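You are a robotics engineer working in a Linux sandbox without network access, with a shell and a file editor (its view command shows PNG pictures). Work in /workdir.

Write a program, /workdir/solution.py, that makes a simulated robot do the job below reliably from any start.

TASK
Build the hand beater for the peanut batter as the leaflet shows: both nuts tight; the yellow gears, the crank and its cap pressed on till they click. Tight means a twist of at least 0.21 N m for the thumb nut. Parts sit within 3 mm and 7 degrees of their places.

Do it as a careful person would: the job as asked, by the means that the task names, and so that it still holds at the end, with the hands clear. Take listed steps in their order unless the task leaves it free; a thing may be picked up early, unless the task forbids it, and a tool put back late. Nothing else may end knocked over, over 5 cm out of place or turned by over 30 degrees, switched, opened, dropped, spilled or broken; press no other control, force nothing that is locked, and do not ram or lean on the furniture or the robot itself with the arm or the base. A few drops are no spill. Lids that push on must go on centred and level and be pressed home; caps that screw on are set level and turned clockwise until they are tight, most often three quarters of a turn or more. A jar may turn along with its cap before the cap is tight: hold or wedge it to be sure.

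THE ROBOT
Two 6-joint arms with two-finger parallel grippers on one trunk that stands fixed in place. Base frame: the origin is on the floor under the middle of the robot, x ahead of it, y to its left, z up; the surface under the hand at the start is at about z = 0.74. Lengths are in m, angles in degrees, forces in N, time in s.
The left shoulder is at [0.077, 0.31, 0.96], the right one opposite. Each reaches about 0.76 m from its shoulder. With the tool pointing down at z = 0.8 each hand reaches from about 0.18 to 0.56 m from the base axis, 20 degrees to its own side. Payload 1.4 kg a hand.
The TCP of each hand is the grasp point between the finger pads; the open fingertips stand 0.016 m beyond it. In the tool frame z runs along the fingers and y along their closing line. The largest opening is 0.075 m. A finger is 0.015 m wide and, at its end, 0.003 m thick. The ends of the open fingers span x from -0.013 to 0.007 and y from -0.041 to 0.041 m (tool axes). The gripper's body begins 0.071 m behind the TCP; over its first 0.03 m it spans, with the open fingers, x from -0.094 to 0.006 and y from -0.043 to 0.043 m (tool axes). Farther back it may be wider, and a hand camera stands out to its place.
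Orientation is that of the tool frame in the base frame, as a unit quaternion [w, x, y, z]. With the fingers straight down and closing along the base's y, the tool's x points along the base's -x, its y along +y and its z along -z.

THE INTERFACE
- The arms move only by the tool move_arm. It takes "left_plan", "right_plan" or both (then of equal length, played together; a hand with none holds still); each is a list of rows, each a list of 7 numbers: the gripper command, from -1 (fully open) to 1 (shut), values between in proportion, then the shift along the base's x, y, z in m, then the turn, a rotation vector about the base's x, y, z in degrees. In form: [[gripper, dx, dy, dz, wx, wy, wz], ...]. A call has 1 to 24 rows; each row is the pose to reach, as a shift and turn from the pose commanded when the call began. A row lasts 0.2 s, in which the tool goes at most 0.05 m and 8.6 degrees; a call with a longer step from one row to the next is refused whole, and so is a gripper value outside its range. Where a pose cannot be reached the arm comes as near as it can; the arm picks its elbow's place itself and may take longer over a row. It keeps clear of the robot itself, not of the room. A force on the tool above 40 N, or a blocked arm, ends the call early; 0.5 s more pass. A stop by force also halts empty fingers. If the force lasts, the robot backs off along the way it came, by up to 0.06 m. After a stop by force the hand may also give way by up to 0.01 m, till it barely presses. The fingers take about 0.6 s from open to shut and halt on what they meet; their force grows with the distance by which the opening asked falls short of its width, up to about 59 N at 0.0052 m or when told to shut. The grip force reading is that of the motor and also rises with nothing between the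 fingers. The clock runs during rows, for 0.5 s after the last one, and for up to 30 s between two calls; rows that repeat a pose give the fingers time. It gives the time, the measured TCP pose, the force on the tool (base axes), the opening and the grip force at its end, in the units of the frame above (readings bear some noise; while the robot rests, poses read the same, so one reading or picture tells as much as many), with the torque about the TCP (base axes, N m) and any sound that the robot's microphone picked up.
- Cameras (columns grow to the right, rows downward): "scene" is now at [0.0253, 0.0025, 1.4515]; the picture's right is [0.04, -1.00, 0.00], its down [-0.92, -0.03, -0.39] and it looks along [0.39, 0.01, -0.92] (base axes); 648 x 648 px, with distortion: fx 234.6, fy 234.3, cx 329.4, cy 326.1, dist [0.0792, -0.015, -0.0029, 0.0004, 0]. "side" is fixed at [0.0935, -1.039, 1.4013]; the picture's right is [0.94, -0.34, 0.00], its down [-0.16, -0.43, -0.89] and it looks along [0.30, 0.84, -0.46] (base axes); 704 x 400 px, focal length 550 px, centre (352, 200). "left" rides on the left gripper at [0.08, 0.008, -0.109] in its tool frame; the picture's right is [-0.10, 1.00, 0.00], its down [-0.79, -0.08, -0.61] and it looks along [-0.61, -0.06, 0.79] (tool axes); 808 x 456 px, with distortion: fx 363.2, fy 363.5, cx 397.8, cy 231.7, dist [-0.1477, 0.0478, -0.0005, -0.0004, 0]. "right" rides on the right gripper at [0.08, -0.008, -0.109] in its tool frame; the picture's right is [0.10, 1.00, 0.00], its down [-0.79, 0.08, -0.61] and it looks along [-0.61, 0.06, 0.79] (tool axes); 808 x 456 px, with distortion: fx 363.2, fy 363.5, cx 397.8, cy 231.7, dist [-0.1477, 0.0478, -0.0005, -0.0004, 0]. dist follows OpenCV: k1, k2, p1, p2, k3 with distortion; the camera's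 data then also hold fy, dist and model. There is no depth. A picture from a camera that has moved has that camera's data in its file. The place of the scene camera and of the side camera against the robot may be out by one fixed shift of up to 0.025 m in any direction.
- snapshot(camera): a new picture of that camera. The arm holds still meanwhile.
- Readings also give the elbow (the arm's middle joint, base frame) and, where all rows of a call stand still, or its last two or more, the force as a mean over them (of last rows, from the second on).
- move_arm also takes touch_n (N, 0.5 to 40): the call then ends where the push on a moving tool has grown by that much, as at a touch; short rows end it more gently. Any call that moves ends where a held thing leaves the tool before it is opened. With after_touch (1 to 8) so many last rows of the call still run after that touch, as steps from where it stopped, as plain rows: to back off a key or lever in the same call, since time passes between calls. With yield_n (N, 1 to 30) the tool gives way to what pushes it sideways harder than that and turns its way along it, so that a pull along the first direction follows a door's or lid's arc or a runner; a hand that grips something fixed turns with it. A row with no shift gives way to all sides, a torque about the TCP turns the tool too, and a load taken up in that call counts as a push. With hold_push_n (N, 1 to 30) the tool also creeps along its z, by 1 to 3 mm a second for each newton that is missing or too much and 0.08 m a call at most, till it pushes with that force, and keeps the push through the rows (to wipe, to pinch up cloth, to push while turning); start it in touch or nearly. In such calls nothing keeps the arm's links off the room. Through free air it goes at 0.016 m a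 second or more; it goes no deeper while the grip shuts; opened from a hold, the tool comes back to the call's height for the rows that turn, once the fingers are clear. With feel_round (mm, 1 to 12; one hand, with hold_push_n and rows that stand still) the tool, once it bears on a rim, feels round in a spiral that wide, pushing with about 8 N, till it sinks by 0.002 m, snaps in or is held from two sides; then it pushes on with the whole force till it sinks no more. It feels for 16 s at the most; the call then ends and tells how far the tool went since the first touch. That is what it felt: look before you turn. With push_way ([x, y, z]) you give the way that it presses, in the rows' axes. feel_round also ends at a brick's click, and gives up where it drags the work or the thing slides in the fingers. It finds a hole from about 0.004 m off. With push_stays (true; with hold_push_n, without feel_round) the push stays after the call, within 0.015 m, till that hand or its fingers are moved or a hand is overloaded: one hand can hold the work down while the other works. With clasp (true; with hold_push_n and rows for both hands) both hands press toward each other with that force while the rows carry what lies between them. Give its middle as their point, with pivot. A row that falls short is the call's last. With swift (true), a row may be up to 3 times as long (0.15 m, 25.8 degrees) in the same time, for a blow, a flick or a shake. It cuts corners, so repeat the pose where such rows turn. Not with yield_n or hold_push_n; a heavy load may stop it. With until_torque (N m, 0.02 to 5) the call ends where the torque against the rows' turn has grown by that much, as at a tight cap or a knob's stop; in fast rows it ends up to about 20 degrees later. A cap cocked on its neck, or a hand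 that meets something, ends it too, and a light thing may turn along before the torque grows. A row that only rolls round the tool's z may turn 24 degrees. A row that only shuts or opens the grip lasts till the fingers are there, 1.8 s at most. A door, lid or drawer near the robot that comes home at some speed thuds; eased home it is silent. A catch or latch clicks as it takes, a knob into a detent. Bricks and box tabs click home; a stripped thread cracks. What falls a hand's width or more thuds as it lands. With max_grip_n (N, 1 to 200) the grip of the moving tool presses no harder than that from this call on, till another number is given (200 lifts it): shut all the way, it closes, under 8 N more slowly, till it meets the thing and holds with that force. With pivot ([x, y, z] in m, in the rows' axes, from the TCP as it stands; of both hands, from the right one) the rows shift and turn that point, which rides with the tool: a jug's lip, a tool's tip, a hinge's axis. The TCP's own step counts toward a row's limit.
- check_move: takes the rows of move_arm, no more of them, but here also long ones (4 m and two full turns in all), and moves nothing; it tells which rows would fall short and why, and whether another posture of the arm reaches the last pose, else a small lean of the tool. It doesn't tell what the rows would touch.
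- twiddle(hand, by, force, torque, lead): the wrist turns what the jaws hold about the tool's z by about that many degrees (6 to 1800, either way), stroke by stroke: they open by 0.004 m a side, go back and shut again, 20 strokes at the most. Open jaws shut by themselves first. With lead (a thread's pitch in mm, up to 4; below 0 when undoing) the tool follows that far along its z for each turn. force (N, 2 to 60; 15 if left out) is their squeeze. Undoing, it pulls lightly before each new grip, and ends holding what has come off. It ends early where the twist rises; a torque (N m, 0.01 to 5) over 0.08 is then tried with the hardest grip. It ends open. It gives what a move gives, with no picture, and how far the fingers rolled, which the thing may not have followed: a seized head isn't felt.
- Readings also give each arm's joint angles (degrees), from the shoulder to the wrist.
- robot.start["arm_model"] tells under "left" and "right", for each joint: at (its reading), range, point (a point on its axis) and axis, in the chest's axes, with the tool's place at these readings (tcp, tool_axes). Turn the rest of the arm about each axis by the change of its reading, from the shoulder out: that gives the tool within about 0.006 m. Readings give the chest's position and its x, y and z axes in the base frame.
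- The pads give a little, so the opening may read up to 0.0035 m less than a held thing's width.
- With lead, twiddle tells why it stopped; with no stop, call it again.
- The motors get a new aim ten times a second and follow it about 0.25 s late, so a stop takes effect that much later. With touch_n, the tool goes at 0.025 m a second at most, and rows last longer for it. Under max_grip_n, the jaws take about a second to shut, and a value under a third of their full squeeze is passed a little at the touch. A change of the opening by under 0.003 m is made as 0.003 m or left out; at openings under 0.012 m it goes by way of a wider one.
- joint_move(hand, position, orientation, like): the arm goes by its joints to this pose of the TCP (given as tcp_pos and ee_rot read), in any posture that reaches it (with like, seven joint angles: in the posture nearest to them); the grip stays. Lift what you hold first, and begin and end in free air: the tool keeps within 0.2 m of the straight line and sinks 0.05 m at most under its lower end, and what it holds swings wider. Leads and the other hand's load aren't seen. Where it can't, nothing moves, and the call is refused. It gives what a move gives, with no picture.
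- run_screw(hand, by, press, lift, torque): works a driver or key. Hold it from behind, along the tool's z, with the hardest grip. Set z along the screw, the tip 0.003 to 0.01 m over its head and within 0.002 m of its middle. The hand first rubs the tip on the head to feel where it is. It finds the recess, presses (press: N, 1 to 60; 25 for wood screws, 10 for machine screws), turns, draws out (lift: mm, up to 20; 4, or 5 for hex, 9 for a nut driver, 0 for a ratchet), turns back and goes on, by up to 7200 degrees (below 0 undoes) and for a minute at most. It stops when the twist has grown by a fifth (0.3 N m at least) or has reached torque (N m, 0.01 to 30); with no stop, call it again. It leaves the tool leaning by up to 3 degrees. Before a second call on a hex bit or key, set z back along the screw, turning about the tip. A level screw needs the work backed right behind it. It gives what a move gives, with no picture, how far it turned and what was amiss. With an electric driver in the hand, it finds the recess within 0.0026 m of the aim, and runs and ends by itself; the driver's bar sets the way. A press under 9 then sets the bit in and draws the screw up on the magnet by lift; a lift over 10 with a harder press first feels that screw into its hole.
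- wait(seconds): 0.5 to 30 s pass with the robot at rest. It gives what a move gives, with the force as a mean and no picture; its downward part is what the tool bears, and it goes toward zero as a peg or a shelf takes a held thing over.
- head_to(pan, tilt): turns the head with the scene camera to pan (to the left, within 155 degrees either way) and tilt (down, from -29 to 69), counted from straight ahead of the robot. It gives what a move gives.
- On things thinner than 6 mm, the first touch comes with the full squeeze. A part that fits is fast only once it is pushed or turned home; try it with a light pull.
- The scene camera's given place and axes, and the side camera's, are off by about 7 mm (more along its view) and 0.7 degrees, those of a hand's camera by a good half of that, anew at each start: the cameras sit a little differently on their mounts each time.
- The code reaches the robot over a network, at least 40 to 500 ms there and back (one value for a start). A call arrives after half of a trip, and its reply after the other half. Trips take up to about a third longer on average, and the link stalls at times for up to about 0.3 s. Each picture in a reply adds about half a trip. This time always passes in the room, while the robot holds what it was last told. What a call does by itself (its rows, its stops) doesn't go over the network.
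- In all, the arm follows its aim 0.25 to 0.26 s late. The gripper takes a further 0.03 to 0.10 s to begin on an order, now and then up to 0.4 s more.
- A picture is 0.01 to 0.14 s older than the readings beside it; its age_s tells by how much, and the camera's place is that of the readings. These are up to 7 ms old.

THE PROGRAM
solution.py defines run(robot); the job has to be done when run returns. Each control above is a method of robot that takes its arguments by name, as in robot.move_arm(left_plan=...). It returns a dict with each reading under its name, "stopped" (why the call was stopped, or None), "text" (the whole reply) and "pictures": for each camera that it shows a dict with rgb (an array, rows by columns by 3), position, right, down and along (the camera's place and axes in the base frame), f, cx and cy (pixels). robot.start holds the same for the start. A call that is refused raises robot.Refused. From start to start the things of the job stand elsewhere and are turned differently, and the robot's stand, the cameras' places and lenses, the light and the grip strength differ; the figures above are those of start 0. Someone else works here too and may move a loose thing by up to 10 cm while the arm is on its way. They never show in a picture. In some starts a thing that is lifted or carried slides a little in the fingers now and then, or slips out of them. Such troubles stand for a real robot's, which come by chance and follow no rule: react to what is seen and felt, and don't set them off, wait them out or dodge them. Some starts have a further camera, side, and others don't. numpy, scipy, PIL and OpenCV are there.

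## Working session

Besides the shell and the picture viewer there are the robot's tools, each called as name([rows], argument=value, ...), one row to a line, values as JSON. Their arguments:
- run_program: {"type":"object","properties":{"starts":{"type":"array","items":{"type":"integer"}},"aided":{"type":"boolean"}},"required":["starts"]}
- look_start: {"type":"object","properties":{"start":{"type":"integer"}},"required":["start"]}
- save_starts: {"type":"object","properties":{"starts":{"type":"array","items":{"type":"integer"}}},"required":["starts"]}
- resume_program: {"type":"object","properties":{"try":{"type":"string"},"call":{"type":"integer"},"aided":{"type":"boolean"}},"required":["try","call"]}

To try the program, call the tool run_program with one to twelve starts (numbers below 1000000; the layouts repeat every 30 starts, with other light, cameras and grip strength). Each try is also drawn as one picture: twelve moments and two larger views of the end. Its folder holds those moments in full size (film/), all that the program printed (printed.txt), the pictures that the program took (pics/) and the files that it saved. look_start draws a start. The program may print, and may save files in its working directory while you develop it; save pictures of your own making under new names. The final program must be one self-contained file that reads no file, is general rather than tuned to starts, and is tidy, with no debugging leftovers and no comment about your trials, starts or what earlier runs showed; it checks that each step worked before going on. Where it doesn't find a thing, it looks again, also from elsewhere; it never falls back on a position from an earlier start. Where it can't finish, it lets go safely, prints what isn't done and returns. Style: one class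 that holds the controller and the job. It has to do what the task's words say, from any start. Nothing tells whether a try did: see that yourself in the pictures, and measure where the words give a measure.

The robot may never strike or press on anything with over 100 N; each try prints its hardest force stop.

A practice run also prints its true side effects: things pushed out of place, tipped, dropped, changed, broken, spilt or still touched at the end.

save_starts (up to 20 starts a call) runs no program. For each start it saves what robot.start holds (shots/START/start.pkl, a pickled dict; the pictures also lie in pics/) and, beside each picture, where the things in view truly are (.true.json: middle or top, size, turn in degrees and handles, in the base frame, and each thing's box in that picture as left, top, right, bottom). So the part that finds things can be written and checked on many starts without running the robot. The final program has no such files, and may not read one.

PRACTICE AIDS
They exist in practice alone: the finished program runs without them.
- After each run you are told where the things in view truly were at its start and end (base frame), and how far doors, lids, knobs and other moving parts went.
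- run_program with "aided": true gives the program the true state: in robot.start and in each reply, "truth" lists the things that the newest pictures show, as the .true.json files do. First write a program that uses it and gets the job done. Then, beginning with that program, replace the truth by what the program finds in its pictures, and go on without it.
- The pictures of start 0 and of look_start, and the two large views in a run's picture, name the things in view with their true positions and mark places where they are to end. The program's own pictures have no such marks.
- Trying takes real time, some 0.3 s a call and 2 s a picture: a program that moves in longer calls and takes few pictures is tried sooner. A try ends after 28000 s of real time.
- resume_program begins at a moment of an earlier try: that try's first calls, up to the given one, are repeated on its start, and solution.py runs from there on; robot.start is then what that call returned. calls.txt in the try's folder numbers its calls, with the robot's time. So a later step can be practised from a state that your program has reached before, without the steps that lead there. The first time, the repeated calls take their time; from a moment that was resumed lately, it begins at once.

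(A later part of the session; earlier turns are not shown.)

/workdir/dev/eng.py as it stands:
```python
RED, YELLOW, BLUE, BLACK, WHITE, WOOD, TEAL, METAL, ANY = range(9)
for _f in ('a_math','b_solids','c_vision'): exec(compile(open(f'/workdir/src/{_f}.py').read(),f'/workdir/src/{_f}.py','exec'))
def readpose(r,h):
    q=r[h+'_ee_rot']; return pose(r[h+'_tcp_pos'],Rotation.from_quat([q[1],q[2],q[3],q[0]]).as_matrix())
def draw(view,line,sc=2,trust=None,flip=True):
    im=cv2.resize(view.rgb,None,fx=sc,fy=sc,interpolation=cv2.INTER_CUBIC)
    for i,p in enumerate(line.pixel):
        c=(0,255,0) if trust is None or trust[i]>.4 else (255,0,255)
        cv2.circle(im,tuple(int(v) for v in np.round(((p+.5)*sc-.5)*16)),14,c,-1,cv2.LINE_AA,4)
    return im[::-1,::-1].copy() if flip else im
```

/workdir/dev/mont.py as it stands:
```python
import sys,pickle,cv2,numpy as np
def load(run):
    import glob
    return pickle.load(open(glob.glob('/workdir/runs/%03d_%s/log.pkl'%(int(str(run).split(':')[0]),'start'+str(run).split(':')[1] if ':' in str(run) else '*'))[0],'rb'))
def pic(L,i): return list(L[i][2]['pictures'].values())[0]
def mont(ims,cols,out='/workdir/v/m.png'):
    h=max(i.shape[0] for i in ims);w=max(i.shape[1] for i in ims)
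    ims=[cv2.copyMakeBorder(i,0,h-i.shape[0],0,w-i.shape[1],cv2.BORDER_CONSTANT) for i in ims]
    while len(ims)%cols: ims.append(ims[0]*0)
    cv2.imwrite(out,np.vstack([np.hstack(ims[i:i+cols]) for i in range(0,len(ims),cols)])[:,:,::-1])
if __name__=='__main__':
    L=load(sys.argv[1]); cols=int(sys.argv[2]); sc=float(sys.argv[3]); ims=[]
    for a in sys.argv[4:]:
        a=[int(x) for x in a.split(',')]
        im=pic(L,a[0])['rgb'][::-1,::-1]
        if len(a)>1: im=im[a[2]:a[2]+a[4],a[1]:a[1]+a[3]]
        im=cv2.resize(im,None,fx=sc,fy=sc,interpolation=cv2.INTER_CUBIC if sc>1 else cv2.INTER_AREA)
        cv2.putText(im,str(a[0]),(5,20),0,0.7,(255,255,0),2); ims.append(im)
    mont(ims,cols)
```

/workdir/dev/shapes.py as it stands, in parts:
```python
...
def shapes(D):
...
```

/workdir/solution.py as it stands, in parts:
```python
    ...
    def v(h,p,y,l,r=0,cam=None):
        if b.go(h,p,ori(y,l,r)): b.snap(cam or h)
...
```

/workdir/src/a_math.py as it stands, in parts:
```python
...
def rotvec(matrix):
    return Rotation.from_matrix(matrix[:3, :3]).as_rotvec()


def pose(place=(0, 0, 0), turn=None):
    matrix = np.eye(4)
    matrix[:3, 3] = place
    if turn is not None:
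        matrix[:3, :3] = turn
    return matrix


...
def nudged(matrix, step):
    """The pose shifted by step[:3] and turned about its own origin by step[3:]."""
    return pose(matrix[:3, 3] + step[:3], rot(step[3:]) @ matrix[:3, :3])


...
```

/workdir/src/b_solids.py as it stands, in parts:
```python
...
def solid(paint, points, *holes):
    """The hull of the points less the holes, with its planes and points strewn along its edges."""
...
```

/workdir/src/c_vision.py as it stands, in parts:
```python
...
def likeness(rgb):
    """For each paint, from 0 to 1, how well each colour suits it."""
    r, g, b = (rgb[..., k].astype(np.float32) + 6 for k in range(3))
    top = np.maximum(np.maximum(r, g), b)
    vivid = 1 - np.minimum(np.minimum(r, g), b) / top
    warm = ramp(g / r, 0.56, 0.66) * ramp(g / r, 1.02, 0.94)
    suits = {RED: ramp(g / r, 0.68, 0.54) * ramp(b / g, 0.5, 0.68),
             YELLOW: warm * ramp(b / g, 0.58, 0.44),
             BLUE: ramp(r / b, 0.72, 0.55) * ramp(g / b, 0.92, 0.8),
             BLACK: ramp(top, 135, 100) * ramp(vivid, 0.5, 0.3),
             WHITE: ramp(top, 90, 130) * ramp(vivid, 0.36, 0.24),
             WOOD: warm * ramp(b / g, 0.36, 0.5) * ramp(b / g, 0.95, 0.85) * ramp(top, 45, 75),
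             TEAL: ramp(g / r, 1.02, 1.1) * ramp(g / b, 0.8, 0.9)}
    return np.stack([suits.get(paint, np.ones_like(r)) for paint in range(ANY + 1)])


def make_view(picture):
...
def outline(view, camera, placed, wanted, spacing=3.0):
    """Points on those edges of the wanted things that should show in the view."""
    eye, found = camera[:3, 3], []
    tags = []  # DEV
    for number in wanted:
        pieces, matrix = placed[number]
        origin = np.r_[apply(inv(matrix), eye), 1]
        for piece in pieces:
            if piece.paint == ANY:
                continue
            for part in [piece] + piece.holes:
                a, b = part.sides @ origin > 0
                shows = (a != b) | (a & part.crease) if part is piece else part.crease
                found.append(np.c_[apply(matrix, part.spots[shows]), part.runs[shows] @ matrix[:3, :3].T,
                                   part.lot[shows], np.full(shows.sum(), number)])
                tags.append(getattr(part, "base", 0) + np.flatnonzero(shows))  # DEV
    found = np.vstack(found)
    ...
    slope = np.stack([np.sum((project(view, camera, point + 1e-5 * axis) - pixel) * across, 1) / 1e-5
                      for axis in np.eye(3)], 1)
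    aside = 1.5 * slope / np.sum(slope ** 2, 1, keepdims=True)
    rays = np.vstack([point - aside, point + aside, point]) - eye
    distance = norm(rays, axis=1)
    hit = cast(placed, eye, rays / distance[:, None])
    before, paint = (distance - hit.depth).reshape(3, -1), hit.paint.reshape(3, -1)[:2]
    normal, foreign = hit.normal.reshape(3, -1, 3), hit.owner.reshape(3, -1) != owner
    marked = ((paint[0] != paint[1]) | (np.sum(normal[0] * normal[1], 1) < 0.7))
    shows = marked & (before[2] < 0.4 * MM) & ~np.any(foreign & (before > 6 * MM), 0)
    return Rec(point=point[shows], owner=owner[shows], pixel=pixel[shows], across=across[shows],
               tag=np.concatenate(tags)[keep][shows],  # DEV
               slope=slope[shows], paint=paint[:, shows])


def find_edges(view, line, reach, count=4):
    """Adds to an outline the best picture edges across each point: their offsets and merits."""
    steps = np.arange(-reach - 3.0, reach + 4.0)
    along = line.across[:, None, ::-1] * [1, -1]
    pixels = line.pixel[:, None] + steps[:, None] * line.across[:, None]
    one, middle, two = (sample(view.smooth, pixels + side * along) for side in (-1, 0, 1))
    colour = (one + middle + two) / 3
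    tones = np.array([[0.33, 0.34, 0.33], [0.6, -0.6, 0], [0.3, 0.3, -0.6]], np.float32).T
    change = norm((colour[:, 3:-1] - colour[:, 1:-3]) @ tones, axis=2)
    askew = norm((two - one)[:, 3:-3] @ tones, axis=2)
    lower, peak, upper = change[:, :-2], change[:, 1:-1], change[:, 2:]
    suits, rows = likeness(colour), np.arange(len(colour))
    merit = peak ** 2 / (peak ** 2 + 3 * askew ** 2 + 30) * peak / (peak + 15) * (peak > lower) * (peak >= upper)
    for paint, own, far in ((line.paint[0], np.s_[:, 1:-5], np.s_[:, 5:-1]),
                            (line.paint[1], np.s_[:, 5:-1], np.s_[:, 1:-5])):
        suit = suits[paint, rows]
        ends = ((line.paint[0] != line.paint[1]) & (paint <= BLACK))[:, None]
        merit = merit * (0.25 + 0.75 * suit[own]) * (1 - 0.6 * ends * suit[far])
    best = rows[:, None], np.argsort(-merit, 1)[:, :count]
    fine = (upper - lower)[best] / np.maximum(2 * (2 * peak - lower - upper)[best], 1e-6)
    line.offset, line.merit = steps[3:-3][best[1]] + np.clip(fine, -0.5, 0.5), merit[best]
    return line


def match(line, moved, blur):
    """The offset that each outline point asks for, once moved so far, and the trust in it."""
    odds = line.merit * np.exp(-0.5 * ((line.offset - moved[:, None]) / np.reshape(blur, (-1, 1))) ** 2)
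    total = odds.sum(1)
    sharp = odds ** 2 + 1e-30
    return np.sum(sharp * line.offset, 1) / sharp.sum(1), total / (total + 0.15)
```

View /workdir/v/m.png

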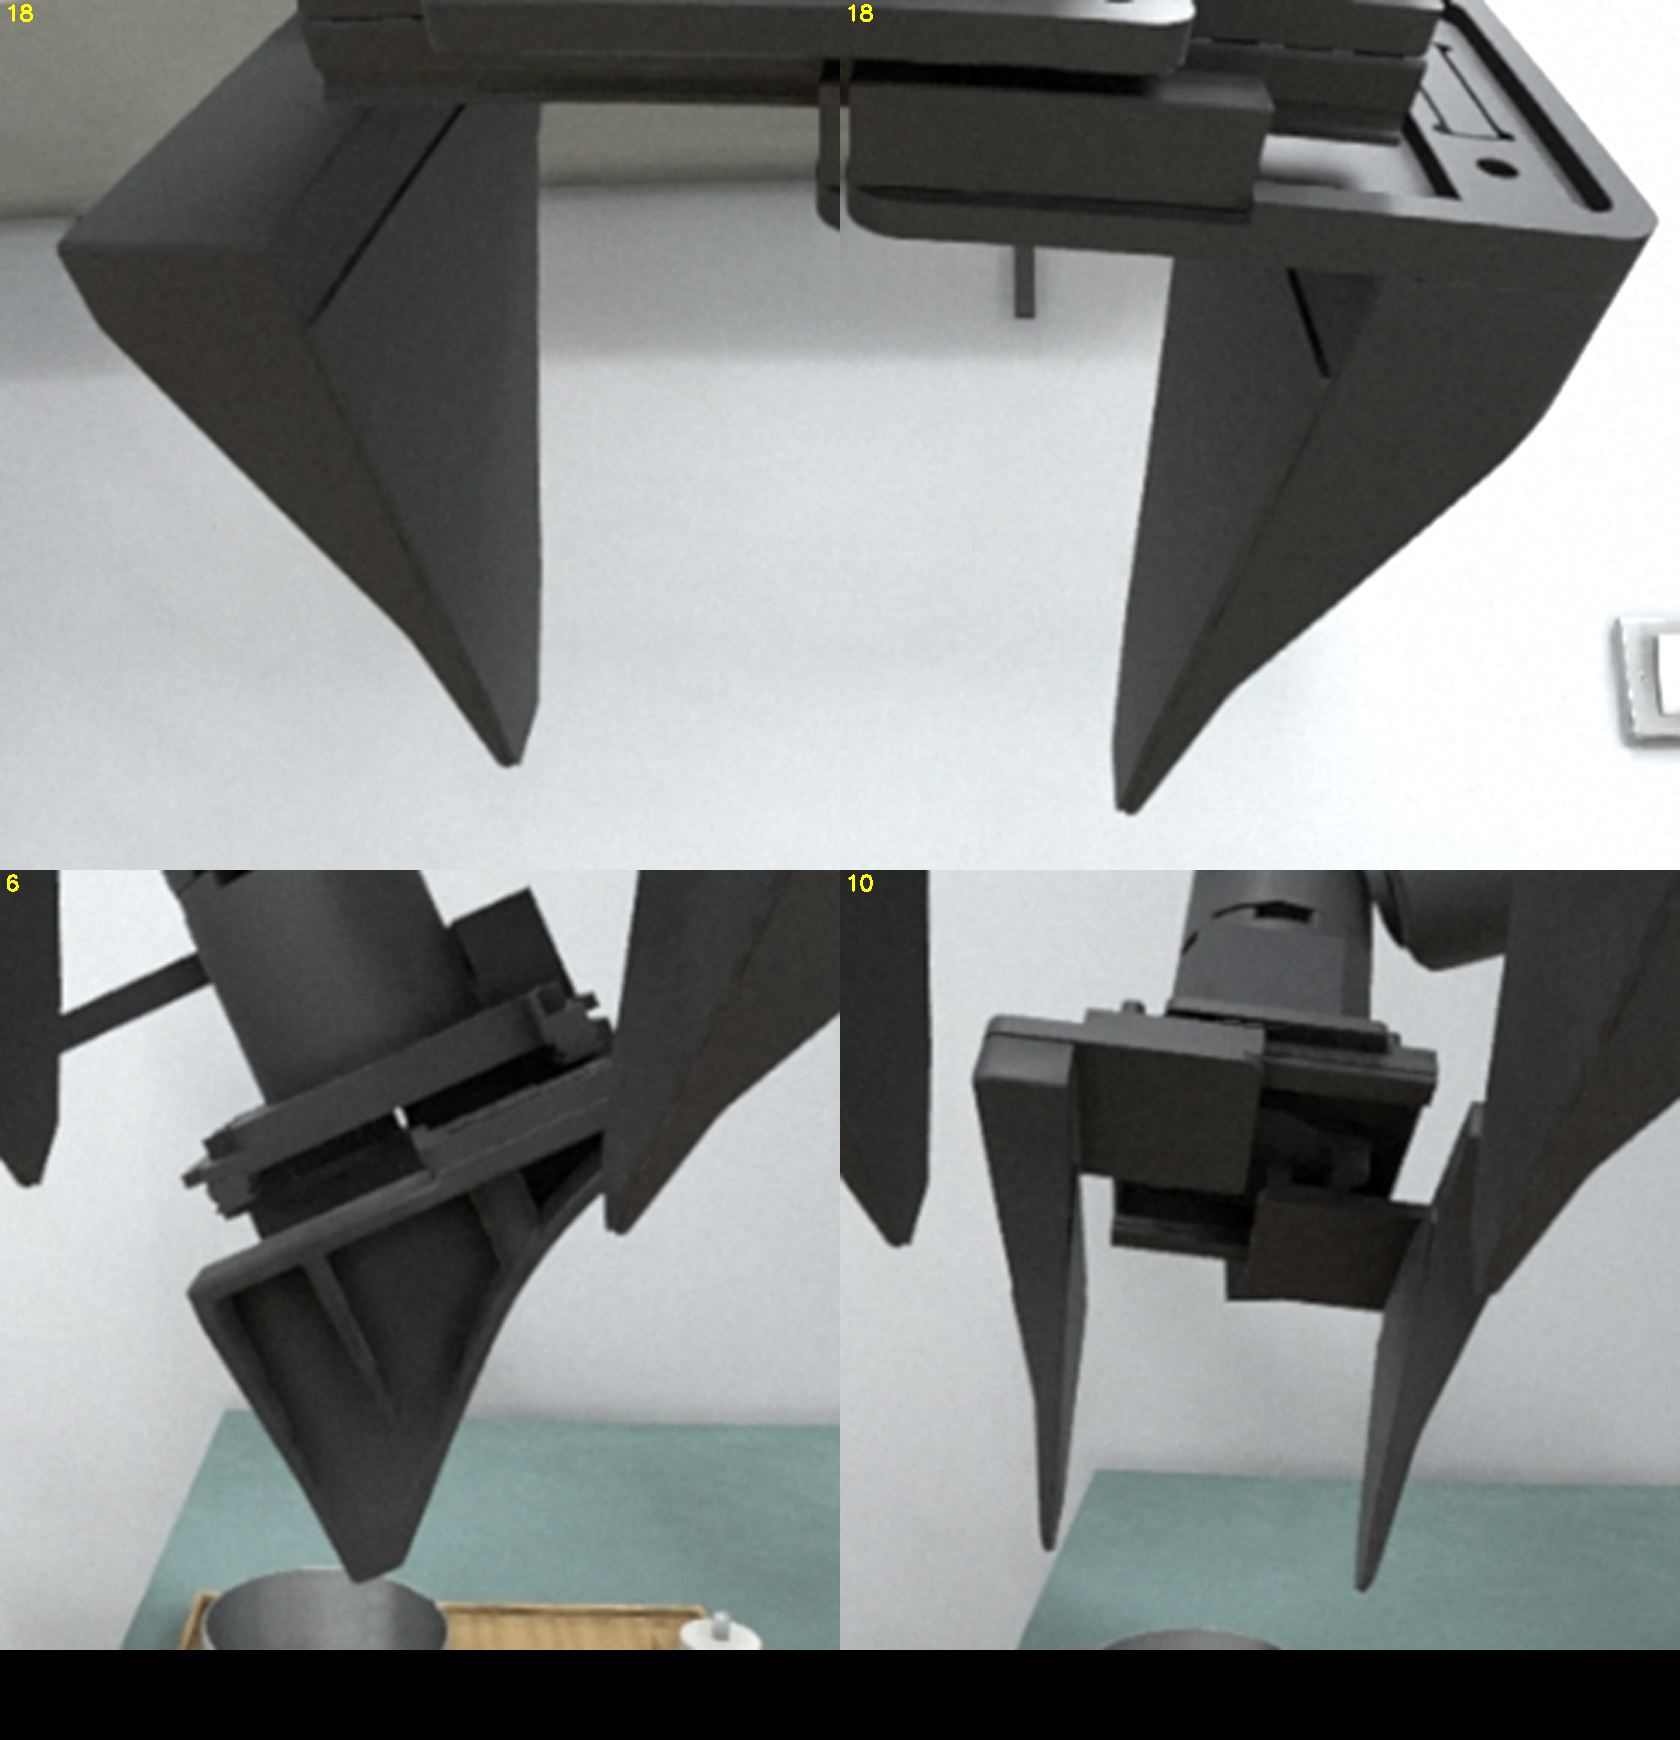

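```bash
cd /workdir; cat > dev/t3.py <<'E'
import sys; sys.path.insert(0,'dev')
from mont import *; from eng import *
np.set_printoptions(precision=2,suppress=True,linewidth=200)
ims=[]
for h in('left','right'):
    A=[];I=[]
    for s in range(30):
        d=pickle.load(open(f'shots/{s}/start.pkl','rb')); v=make_view(d['pictures'][h])
        M=inv(readpose(d,h))@v.told; A.append(np.r_[M[:3,3]*1e3,rotvec(M)/DEG]); I.append(v.rgb[::-1,::-1])
    print(np.array(A)[:6]);print(np.mean(A,0),np.std(A,0))
    ims.append(np.mean(I,0).astype(np.uint8))
mont(ims,2)
E
python3 dev/t3.py
```

```text
[[  80.4     8.31 -108.55  -28.48  -31.39   91.83]
 [  80.18    7.93 -109.13  -28.43  -31.28   91.75]
 [  80.47    7.84 -109.03  -28.44  -31.38   91.69]
 [  80.06    8.13 -109.19  -28.4   -31.52   91.7 ]
 [  80.08    7.26 -108.59  -28.51  -31.49   91.77]
 [  79.59    7.98 -108.98  -28.38  -31.46   91.87]]
[  80.11    7.97 -108.95  -28.41  -31.39   91.77] [0.28 0.24 0.2  0.08 0.08 0.07]
[[  80.5    -8.12 -109.67  -30.62  -27.75   81.22]
 [  80.26   -7.38 -109.25  -30.63  -27.69   81.11]
 [  80.29   -8.44 -109.55  -30.64  -27.7    81.03]
 [  80.16   -7.78 -109.74  -30.55  -27.88   81.1 ]
 [  80.21   -7.93 -109.44  -30.52  -27.83   81.01]
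 [  79.94   -7.73 -109.55  -30.62  -27.72   81.11]]
[  80.05   -7.78 -109.35  -30.55  -27.74   81.1 ] [0.67 0.26 0.68 0.07 0.07 0.06]
```

View /workdir/v/m.png

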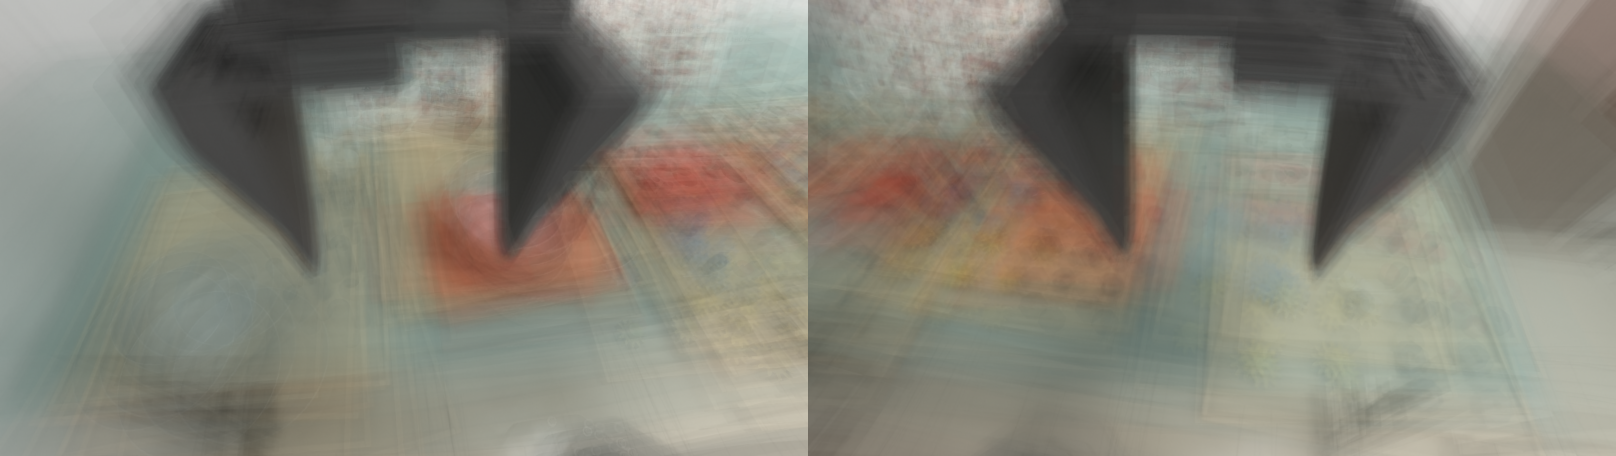

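```bash
cd /workdir; cat > dev/ba.py <<'E'
from eng import *
MOUNT={'left':pose([.0801,.0079,-.109],rot(np.array([-28.41,-31.39,91.77])*DEG)),'right':pose([.0801,-.0079,-.109],rot(np.array([-30.55,-27.74,81.1])*DEG))}
def build(shapes,D,keys):
    S=shapes(D); out={}; G=[]; base=0
    P=[shapes({**D,k:D[k]+0.01}) for k in keys]
    for n,L in S.items():
        out[n]=[]
        for i,sp in enumerate(L):
            s=solid(*sp); out[n].append(s)
            for j,part in enumerate([s]+s.holes):
                part.base=base; base+=len(part.spots)
                g=np.zeros((len(part.spots),3,len(keys)),np.float32)
                for k in range(len(keys)):
                    dv=(np.asarray(P[k][n][i][1+j],float)-np.asarray(sp[1+j],float))*100*MM
                    if np.abs(dv).max()>0: g[:,:,k]=dv[part.ends[:,0]]*(1-part.share[:,None])+dv[part.ends[:,1]]*part.share[:,None]
                G.append(g)
    return out,np.concatenate(G)
def placed_of(S,poses,bodies): return [(S[n],(poses[k] if k else np.eye(4))@M) for n,k,M,w in bodies]
def ba(shapes,D,keys,poses,prior,views,reach,blurs,dsig=2.,spacing=3):
    S,G=build(shapes,D,keys); pk=list(prior); ix={k:6*i for i,k in enumerate(pk)}; n0=6*len(pk); n=n0+len(keys); obs=[]
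    for v,ck,bodies in views:
        pl=placed_of(S,poses,bodies)
        l=outline(v,poses[ck],pl,[i for i,b in enumerate(bodies) if b[3]],spacing)
        if len(l.point)<5: obs.append(None); continue
        find_edges(v,l,reach); cols=[];Js=[]
        for k in set([ck]+[b[1] for b in bodies]):
            if k not in ix: continue
            sg=np.array([b[1]==k for b in bodies],float)[l.owner]-(k==ck)
            if not sg.any(): continue
            Js.append(np.c_[l.slope,np.cross(l.point-poses[k][:3,3],l.slope)]*sg[:,None]); cols+=range(ix[k],ix[k]+6)
        Js.append(np.einsum('ni,nik->nk',l.slope,G[l.tag])); cols+=range(n0,n)
        obs.append((l,np.hstack(Js),np.array(cols,int)))
    x=np.zeros(n); H0=np.r_[np.concatenate([1/np.square(prior[k][1]) for k in pk]),np.full(len(keys),1/dsig**2)]
    x0=np.r_[np.concatenate([gap(prior[k][0],poses[k]) for k in pk]),np.zeros(len(keys))]
    for bl in blurs:
        H=np.diag(H0); g=H0*x0
        for o in obs:
            if o is None: continue
            l,J,c=o; want,tr=match(l,J@x[c],bl); l.trust=tr; l.res=want-J@x[c]; w=tr/max(bl,1)
            H[np.ix_(c,c)]+=J.T@(J*w[:,None]); g[c]+=J.T@(w*want)
        x=np.linalg.solve(H,g)
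    for k in pk: poses[k]=nudged(poses[k],x[ix[k]:ix[k]+6])
    for i,k in enumerate(keys): D[k]+=float(np.clip(x[n0+i],-3,3))
    sd=np.sqrt(np.diag(inv(H)))
    return [o and o[0] for o in obs],{**dict(zip(keys,sd[n0:])),**{k:sd[ix[k]:ix[k]+6] for k in pk}}
E
cat > dev/fing.py <<'E'
import sys; sys.path.insert(0,'dev')
from mont import *; from ba import *
np.set_printoptions(precision=2,suppress=True,linewidth=200)
F=dict(zt=10.,xf=7.,xb=-5.,t0=2.3,zk=-8.,xfk=7.,xbk=-22.,tk=5.,ik=0.,zm=-35.,xbm=-50.,im=3.,zs=-58.,ts=23.,xfs=7.,is_=5.,zb=-67.,tb=24.,xbb=-80.,zp=-71.,i0=0.)
def sh(F):
    d=Rec(**F); o={}
    def sec(z,xb,xf,i,t): return [(x,y,z) for x in(xb,xf) for y in(i,t)]
    knee=sec(d.zk,d.xbk,d.xfk,d.ik,d.tk)
    a=np.array(sec(d.zt,d.xb,d.xf,d.i0,d.t0)+knee)
    b=lambda zb:np.array(knee+[(d.xbm,d.im,d.zm),(d.xfs,d.ts,d.zs)]+sec(zb,d.xbb,d.xfs,d.is_,d.tb))
    o['a']=[(BLACK,a),(BLACK,b(d.zb)),(ANY,box(-94,-45,-42,10,-80,-64))]
    o['b']=[(BLACK,a*[1,-1,1]),(BLACK,b(d.zp)*[1,-1,1]),(ANY,box(-45,8,-10,36,-80,-65))]
    o['body']=[(ANY,box(-94,7,-44,44,-100,-72)),(ANY,rod(30,-200,-100,-44,0,12))]
    return o
poses={};prior={};views=[]
def grip(o,k=None,w=1): return [('a',k,pose((0,o/2,0)),w),('b',k,pose((0,-o/2,0)),w),('body',k,np.eye(4),0)]
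for s in range(30):
    d=pickle.load(open(f'shots/{s}/start.pkl','rb'))
    for h in('left','right'):
        k=f'{h}{s}'; poses[k]=MOUNT[h]; prior[k]=(MOUNT[h],np.r_[[.0025]*3,[.3*DEG]*3])
        v=make_view(d['pictures'][h]); v.suits=None; views.append((v,k,grip(.075)))
side=[]
for s in(0,3):
    L=load(f'5:{s}')
    for i,(n,kw,r) in enumerate(L[:60]):
        if n!='snapshot' or kw['camera']=='scene': continue
        h=kw['camera']; o='left' if h=='right' else 'right'; v=make_view(r['pictures'][h]); v.suits=None
        if abs(r[h+'_tcp_pos'][1])>.2: views.append((v,f'{h}{s}',grip(r[h+'_opening'])))
        else:
            k=f'o{s}_{i}'; poses[k]=inv(readpose(r,h))@readpose(r,o); prior[k]=(poses[k],np.r_[[.01]*3,[4*DEG]*3])
            side.append((v,f'{h}{s}',grip(.075)+grip(.075,k)))
    del L
for reach,keys in((25,[]),(15,[]),(8,list(F)),(6,list(F)),(4,list(F))):
    ls,sd=ba(sh,F,keys,poses,prior,views,reach,[reach/2,reach/2,reach/3,reach/4,max(1,reach/8),max(.7,reach/10)])
    print(np.mean([l.trust.mean() for l in ls]),{k:round(v,1) for k,v in F.items()})
for reach in(40,30,20,15,10,8,6):
    ba(sh,F,[],poses,{k:v for k,v in prior.items() if k[0]=='o'},side,reach,[reach/2,reach/2,reach/3,reach/4])
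for reach in(5,4,4):
    ls,sd=ba(sh,F,list(F),poses,prior,views+side,reach,[2,1.5,1,.7,.7])
    print(np.mean([l.trust.mean() for l in ls]),{k:round(v,1) for k,v in F.items()})
E=np.array([gap(poses[f'{h}{s}'],MOUNT[h]) for h in MOUNT for s in range(30)])/np.r_[[MM]*3,[DEG]*3]
print(E[:30].mean(0),E[30:].mean(0),E.std(0),np.abs(E).max(0),sd['left5']/np.r_[[MM]*3,[DEG]*3],sd['left0']/np.r_[[MM]*3,[DEG]*3]); print(np.array([l.trust.mean() for l in ls]))
pickle.dump((F,poses),open('dev/fing.pkl','wb'))
V=views+side; nv=len(views)
mont([draw(V[i][0],ls[i],1.5,ls[i].trust)[:600,200:1050] for i in(2,63,nv,nv+1,nv+2,nv+5)],2)
E
time python3 dev/fing.py
```

```text
0.6174594956435058 {'zt': 10.0, 'xf': 7.0, 'xb': -5.0, 't0': 2.3, 'zk': -8.0, 'xfk': 7.0, 'xbk': -22.0, 'tk': 5.0, 'ik': 0.0, 'zm': -35.0, 'xbm': -50.0, 'im': 3.0, 'zs': -58.0, 'ts': 23.0, 'xfs': 7.0, 'is_': 5.0, 'zb': -67.0, 'tb': 24.0, 'xbb': -80.0, 'zp': -71.0, 'i0': 0.0}
0.5692793814677899 {'zt': 10.0, 'xf': 7.0, 'xb': -5.0, 't0': 2.3, 'zk': -8.0, 'xfk': 7.0, 'xbk': -22.0, 'tk': 5.0, 'ik': 0.0, 'zm': -35.0, 'xbm': -50.0, 'im': 3.0, 'zs': -58.0, 'ts': 23.0, 'xfs': 7.0, 'is_': 5.0, 'zb': -67.0, 'tb': 24.0, 'xbb': -80.0, 'zp': -71.0, 'i0': 0.0}
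0.5090899173637405 {'zt': 13.0, 'xf': 5.9, 'xb': -5.6, 't0': 3.0, 'zk': -6.0, 'xfk': 5.7, 'xbk': -22.9, 'tk': 5.5, 'ik': 0.2, 'zm': -36.5, 'xbm': -48.8, 'im': 0.8, 'zs': -55.0, 'ts': 23.4, 'xfs': 6.2, 'is_': 4.5, 'zb': -64.8, 'tb': 24.1, 'xbb': -77.4, 'zp': -69.8, 'i0': -0.1}
0.5018025824158202 {'zt': 13.3, 'xf': 5.9, 'xb': -5.5, 't0': 3.1, 'zk': -6.8, 'xfk': 5.9, 'xbk': -23.4, 'tk': 5.5, 'ik': 0.2, 'zm': -35.7, 'xbm': -50.9, 'im': 2.4, 'zs': -53.3, 'ts': 23.4, 'xfs': 6.5, 'is_': 4.3, 'zb': -64.9, 'tb': 23.7, 'xbb': -77.2, 'zp': -69.9, 'i0': -0.1}
0.5207834330807128 {'zt': 13.3, 'xf': 5.7, 'xb': -5.6, 't0': 3.4, 'zk': -7.1, 'xfk': 5.8, 'xbk': -23.8, 'tk': 5.5, 'ik': 0.3, 'zm': -32.7, 'xbm': -53.9, 'im': 3.5, 'zs': -52.8, 'ts': 23.6, 'xfs': 6.2, 'is_': 4.3, 'zb': -64.8, 'tb': 23.7, 'xbb': -76.6, 'zp': -70.0, 'i0': -0.1}
0.5155974483146782 {'zt': 13.6, 'xf': 5.5, 'xb': -5.8, 't0': 3.3, 'zk': -7.4, 'xfk': 5.8, 'xbk': -24.4, 'tk': 5.6, 'ik': 0.4, 'zm': -35.7, 'xbm': -56.9, 'im': 3.9, 'zs': -52.5, 'ts': 23.4, 'xfs': 6.3, 'is_': 4.2, 'zb': -64.8, 'tb': 23.5, 'xbb': -75.1, 'zp': -70.0, 'i0': -0.0}
0.5197050027678588 {'zt': 13.5, 'xf': 5.5, 'xb': -5.9, 't0': 3.4, 'zk': -7.9, 'xfk': 5.7, 'xbk': -24.7, 'tk': 5.8, 'ik': 0.4, 'zm': -38.0, 'xbm': -58.8, 'im': 4.1, 'zs': -52.6, 'ts': 23.3, 'xfs': 6.3, 'is_': 4.2, 'zb': -64.8, 'tb': 23.4, 'xbb': -74.9, 'zp': -70.0, 'i0': -0.0}
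0.5225975519485302 {'zt': 13.5, 'xf': 5.5, 'xb': -6.0, 't0': 3.3, 'zk': -8.4, 'xfk': 5.7, 'xbk': -25.1, 'tk': 6.1, 'ik': 0.4, 'zm': -40.1, 'xbm': -61.2, 'im': 4.3, 'zs': -52.6, 'ts': 23.3, 'xfs': 6.3, 'is_': 4.2, 'zb': -64.9, 'tb': 23.4, 'xbb': -74.8, 'zp': -70.1, 'i0': -0.0}
[-1.34  1.39  2.81  0.76 -0.19  0.05] [ 1.49  0.11 -2.66 -0.1  -0.26  0.23] [3.35 2.24 4.46 0.62 0.22 0.22] [ 8.73  8.84 14.16  1.59  0.82  0.7 ] [0.34 0.28 0.36 0.07 0.13 0.12] [0.3  0.07 0.31 0.02 0.05 0.03]
[0.54 0.59 0.4  0.59 0.34 0.61 0.54 0.61 0.54 0.62 0.4  0.65 0.56 0.6  0.38 0.64 0.57 0.62 0.57 0.61 0.37 0.63 0.35 0.58 0.51 0.5  0.55 0.59 0.38 0.6  0.39 0.68 0.34 0.58 0.37 0.61 0.55 0.66 0.39
 0.64 0.39 0.51 0.37 0.62 0.29 0.58 0.39 0.64 0.51 0.61 0.38 0.68 0.53 0.66 0.37 0.65 0.48 0.58 0.31 0.62 0.62 0.64 0.65 0.67 0.65 0.11 0.61 0.56 0.59 0.61 0.65 0.66 0.11 0.55 0.63 0.66 0.67 0.64
 0.68 0.12 0.63 0.56 0.6  0.61 0.67 0.65 0.13 0.55 0.53 0.49 0.54 0.49 0.58 0.48 0.36 0.4  0.45 0.53 0.48 0.45 0.47 0.5  0.53 0.47 0.36 0.42 0.46 0.53]
real	0m7.528s
user	0m7.946s
sys	0m1.328s
```

View /workdir/v/m.png

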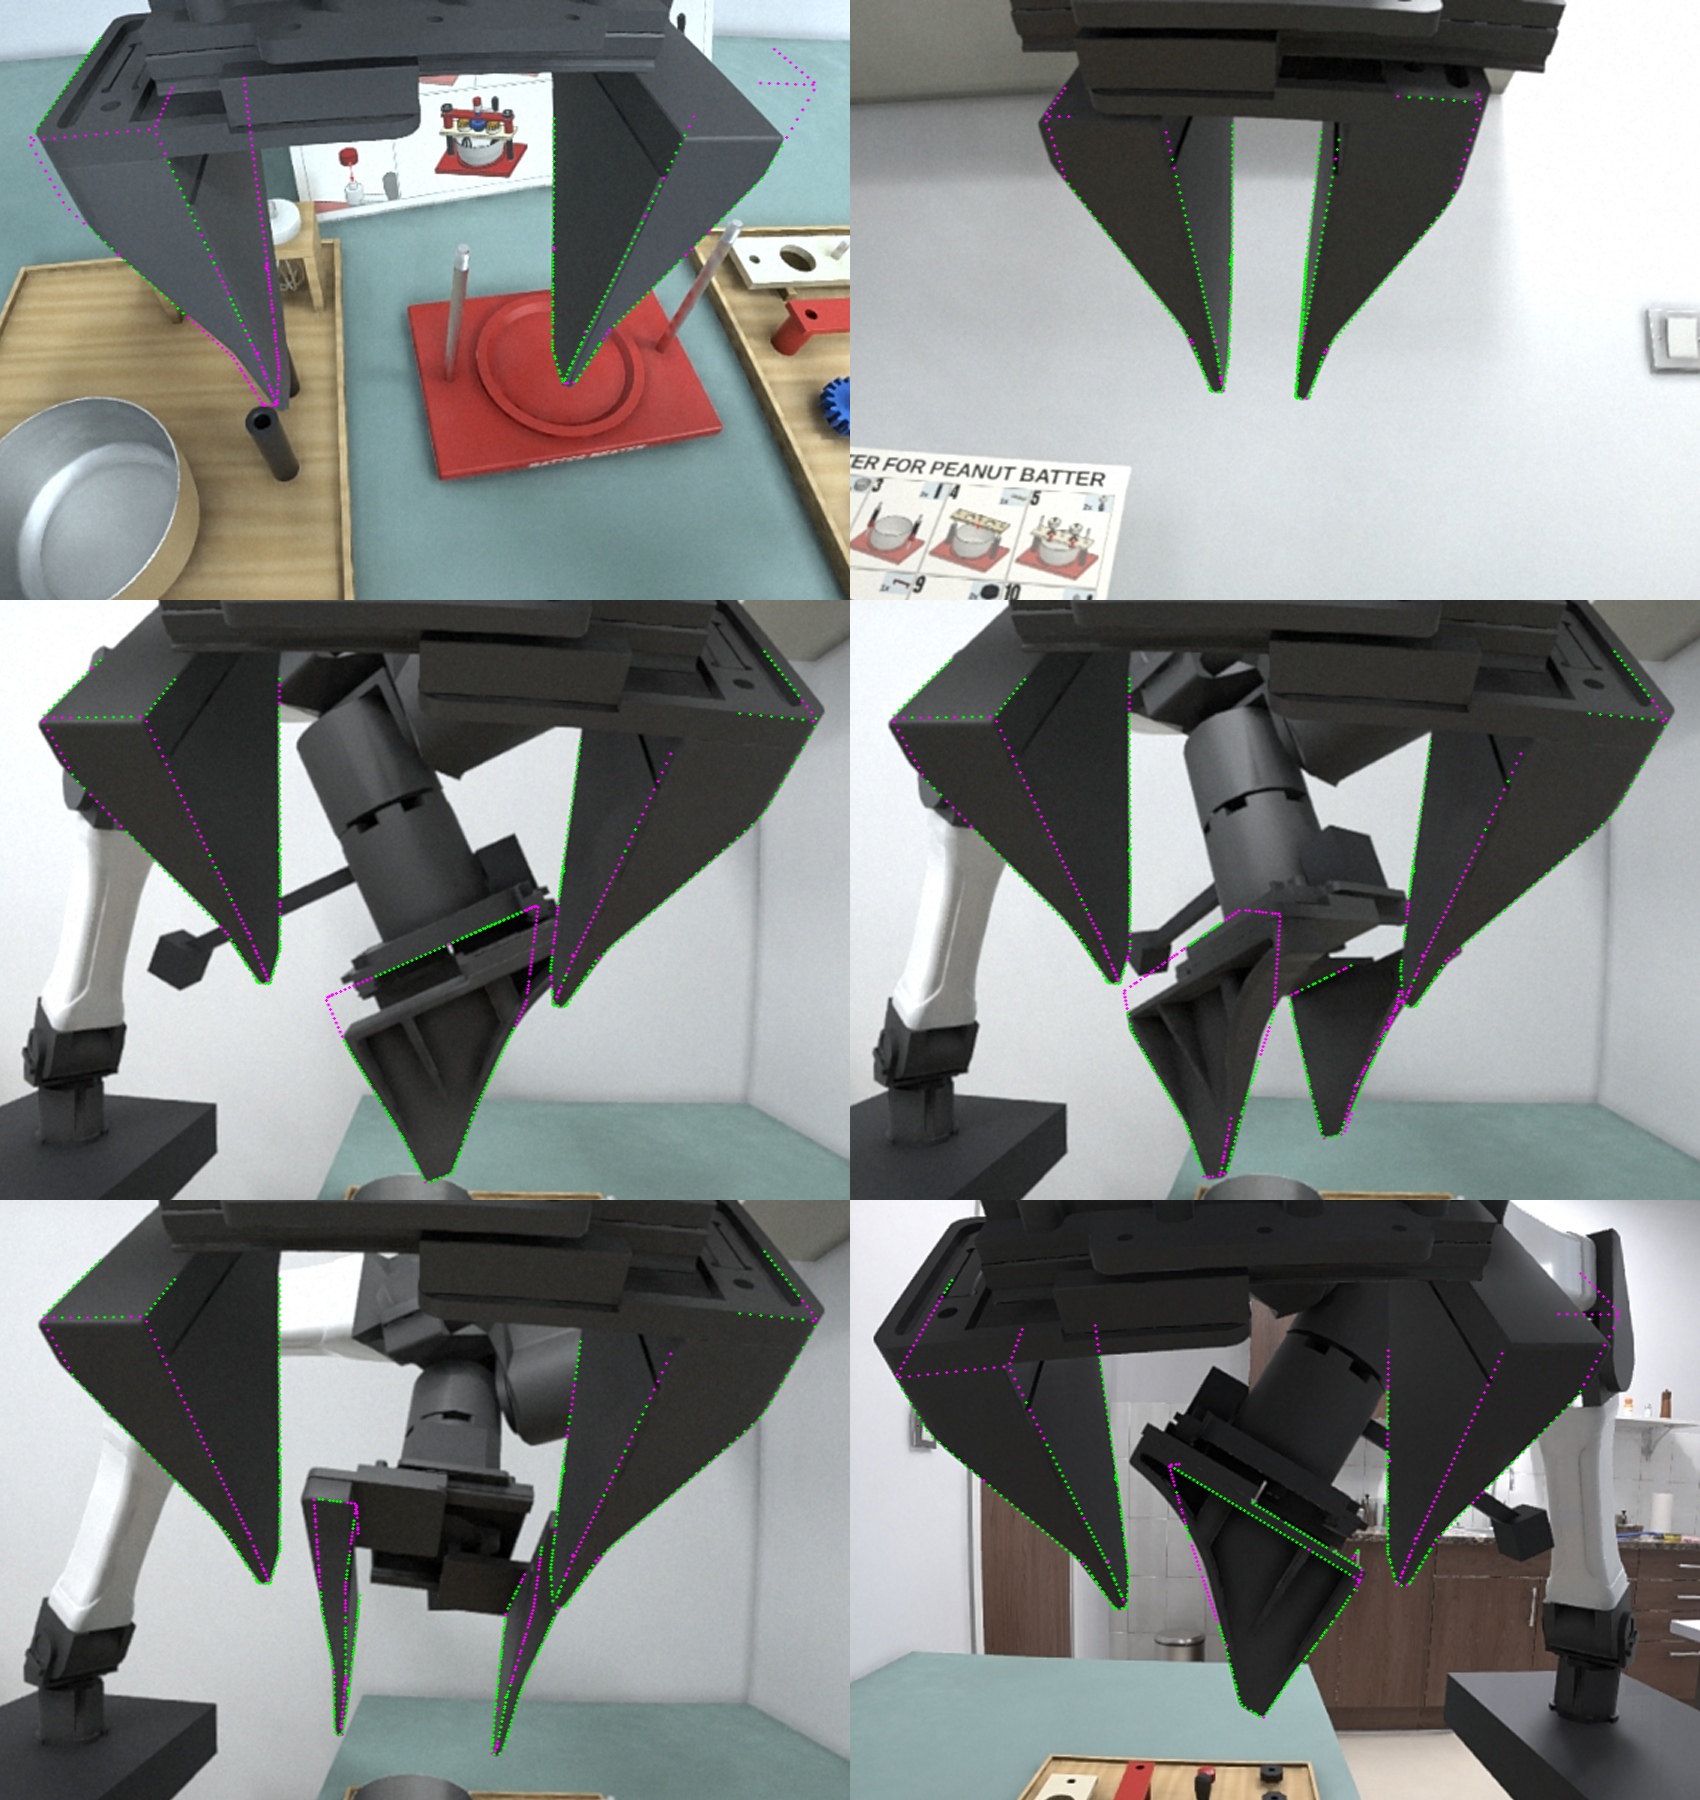

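```bash
cd /workdir; python3 - <<'E'
import re
s=open('src/c_vision.py').read()
s=s.replace("marked = ((paint[0] != paint[1]) | (np.sum(normal[0] * normal[1], 1) < 0.7))","marked = (paint[0] != paint[1]) | ((np.sum(normal[0] * normal[1], 1) < 0.7) & (paint[0] != GRIPPER))")
s=s.replace("    return np.stack([suits","    suits[GRIPPER] = suits[BLACK]\n    return np.stack([suits").replace("(paint <= BLACK)","(paint <= GRIPPER)")
s=s.replace("if piece.paint == ANY:","if piece.paint == VAGUE:").replace("~np.any(foreign & (before > 6 * MM), 0)","~np.any(foreign & (before > 6 * MM) | (paint == VAGUE) & ~foreign, 0)")
open('src/c_vision.py','w').write(s)
s=open('dev/eng.py').read().replace("BLACK, WHITE, WOOD, TEAL, METAL, ANY = range(9)","BLACK, GRIPPER, WHITE, WOOD, TEAL, METAL, VAGUE, ANY = range(11)"); open('dev/eng.py','w').write(s)
s=open('dev/shapes.py').read().replace("(ANY,","(VAGUE,"); open('dev/shapes.py','w').write(s)
s=open('dev/fing.py').read()
a=s.index('F=dict');b=s.index('poses={}')
s=s[:a]+'''F=dict(zt=13.5,xf=5.7,xb=-6.,t0=3.2,zk=-7.,xbk=-24.,tk=5.6,ik=0.3,zm=-35.,xbm=-50.,im=3.,zs=-53.,ts=23.3,is_=4.2,zb=-65.,xbb=-76.,zp=-70.,py=14.,pz=-65.,qy=14.,rz=-80.,rx=-88.,ry=42.)
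def sh(F):
    d=Rec(**F); o={}
    def sec(z,xb,xf,i,t): return [(x,y,z) for x in(xb,xf) for y in(i,t)]
    knee=sec(d.zk,d.xbk,d.xf,d.ik,d.tk)
    a=np.array(sec(d.zt,d.xb,d.xf,0,d.t0)+knee)
    b=np.array(knee+[(d.xbm,d.im,d.zm),(d.xf,d.ts,d.zs)]+sec(d.zb,d.xbb,d.xf,d.is_,d.ts))
    for h,m in(('right',[1,1,1]),('left',[1,-1,1])):
        o['a'+h]=[(GRIPPER,a*m),(GRIPPER,b*m),(VAGUE,box(-94,-45,-42,24,-72,-55)*m)]
        o['b'+h]=[(GRIPPER,a*[1,-1,1]*m),(GRIPPER,b*[1,-1,1]*m),(GRIPPER,box(-45,d.xf,-d.ts,d.py+22,d.zp,d.zb)*m),(VAGUE,box(-45,4,4,36,-80,-70)*m),(VAGUE,box(-94,-60,-24,-4,-66,-55)*m)]
    o['body']=[(VAGUE,box(-94,6,-43,43,-100,-77)),(VAGUE,rod(30,-200,-100,-44,0,12))]
    return o
'''+s[b:]
s=s.replace("def grip(o,k=None,w=1): return [('a',k,pose((0,o/2,0)),w),('b',k,pose((0,-o/2,0)),w)","def grip(h,o,k=None,w=1): o*=1 if h=='right' else -1; return [('a'+h,k,pose((0,o/2,0)),w),('b'+h,k,pose((0,-o/2,0)),w)")
s=s.replace("grip(.075,k)","grip(o,.075,k)").replace("grip(.075)","grip(h,.075)").replace("grip(r[h","grip(h,r[h")
s=s.replace("(2,63,nv,nv+1,nv+2,nv+5)","(2,65,nv,nv+5)").replace("((25,[]),(15,[]),","((30,[]),(25,[]),(15,[]),(10,[]),")
open('dev/fing.py','w').write(s)
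E
python3 dev/fing.py | tail -6
```

```text
Traceback (most recent call last):
  File "/workdir/dev/fing.py", line 35, in <module>
    ls,sd=ba(sh,F,keys,poses,prior,views,reach,[reach/2,reach/2,reach/3,reach/4,max(1,reach/8),max(.7,reach/10)])
          ~~^^^^^^^^^^^^^^^^^^^^^^^^^^^^^^^^^^^^^^^^^^^^^^^^^^^^^^^^^^^^^^^^^^^^^^^^^^^^^^^^^^^^^^^^^^^^^^^^^^^^^
  File "/workdir/dev/ba.py", line 23, in ba
    l=outline(v,poses[ck],pl,[i for i,b in enumerate(bodies) if b[3]],spacing)
  File "/workdir/src/c_vision.py", line 96, in outline
    shows = marked & (before[2] < 0.4 * MM) & ~np.any(foreign & (before > 6 * MM) | (paint == VAGUE) & ~foreign, 0)
                                                                                    ~~~~~~~~~~~~~~~~~^~~~~~~~~~
ValueError: operands could not be broadcast together with shapes (2,769) (3,769) 
```

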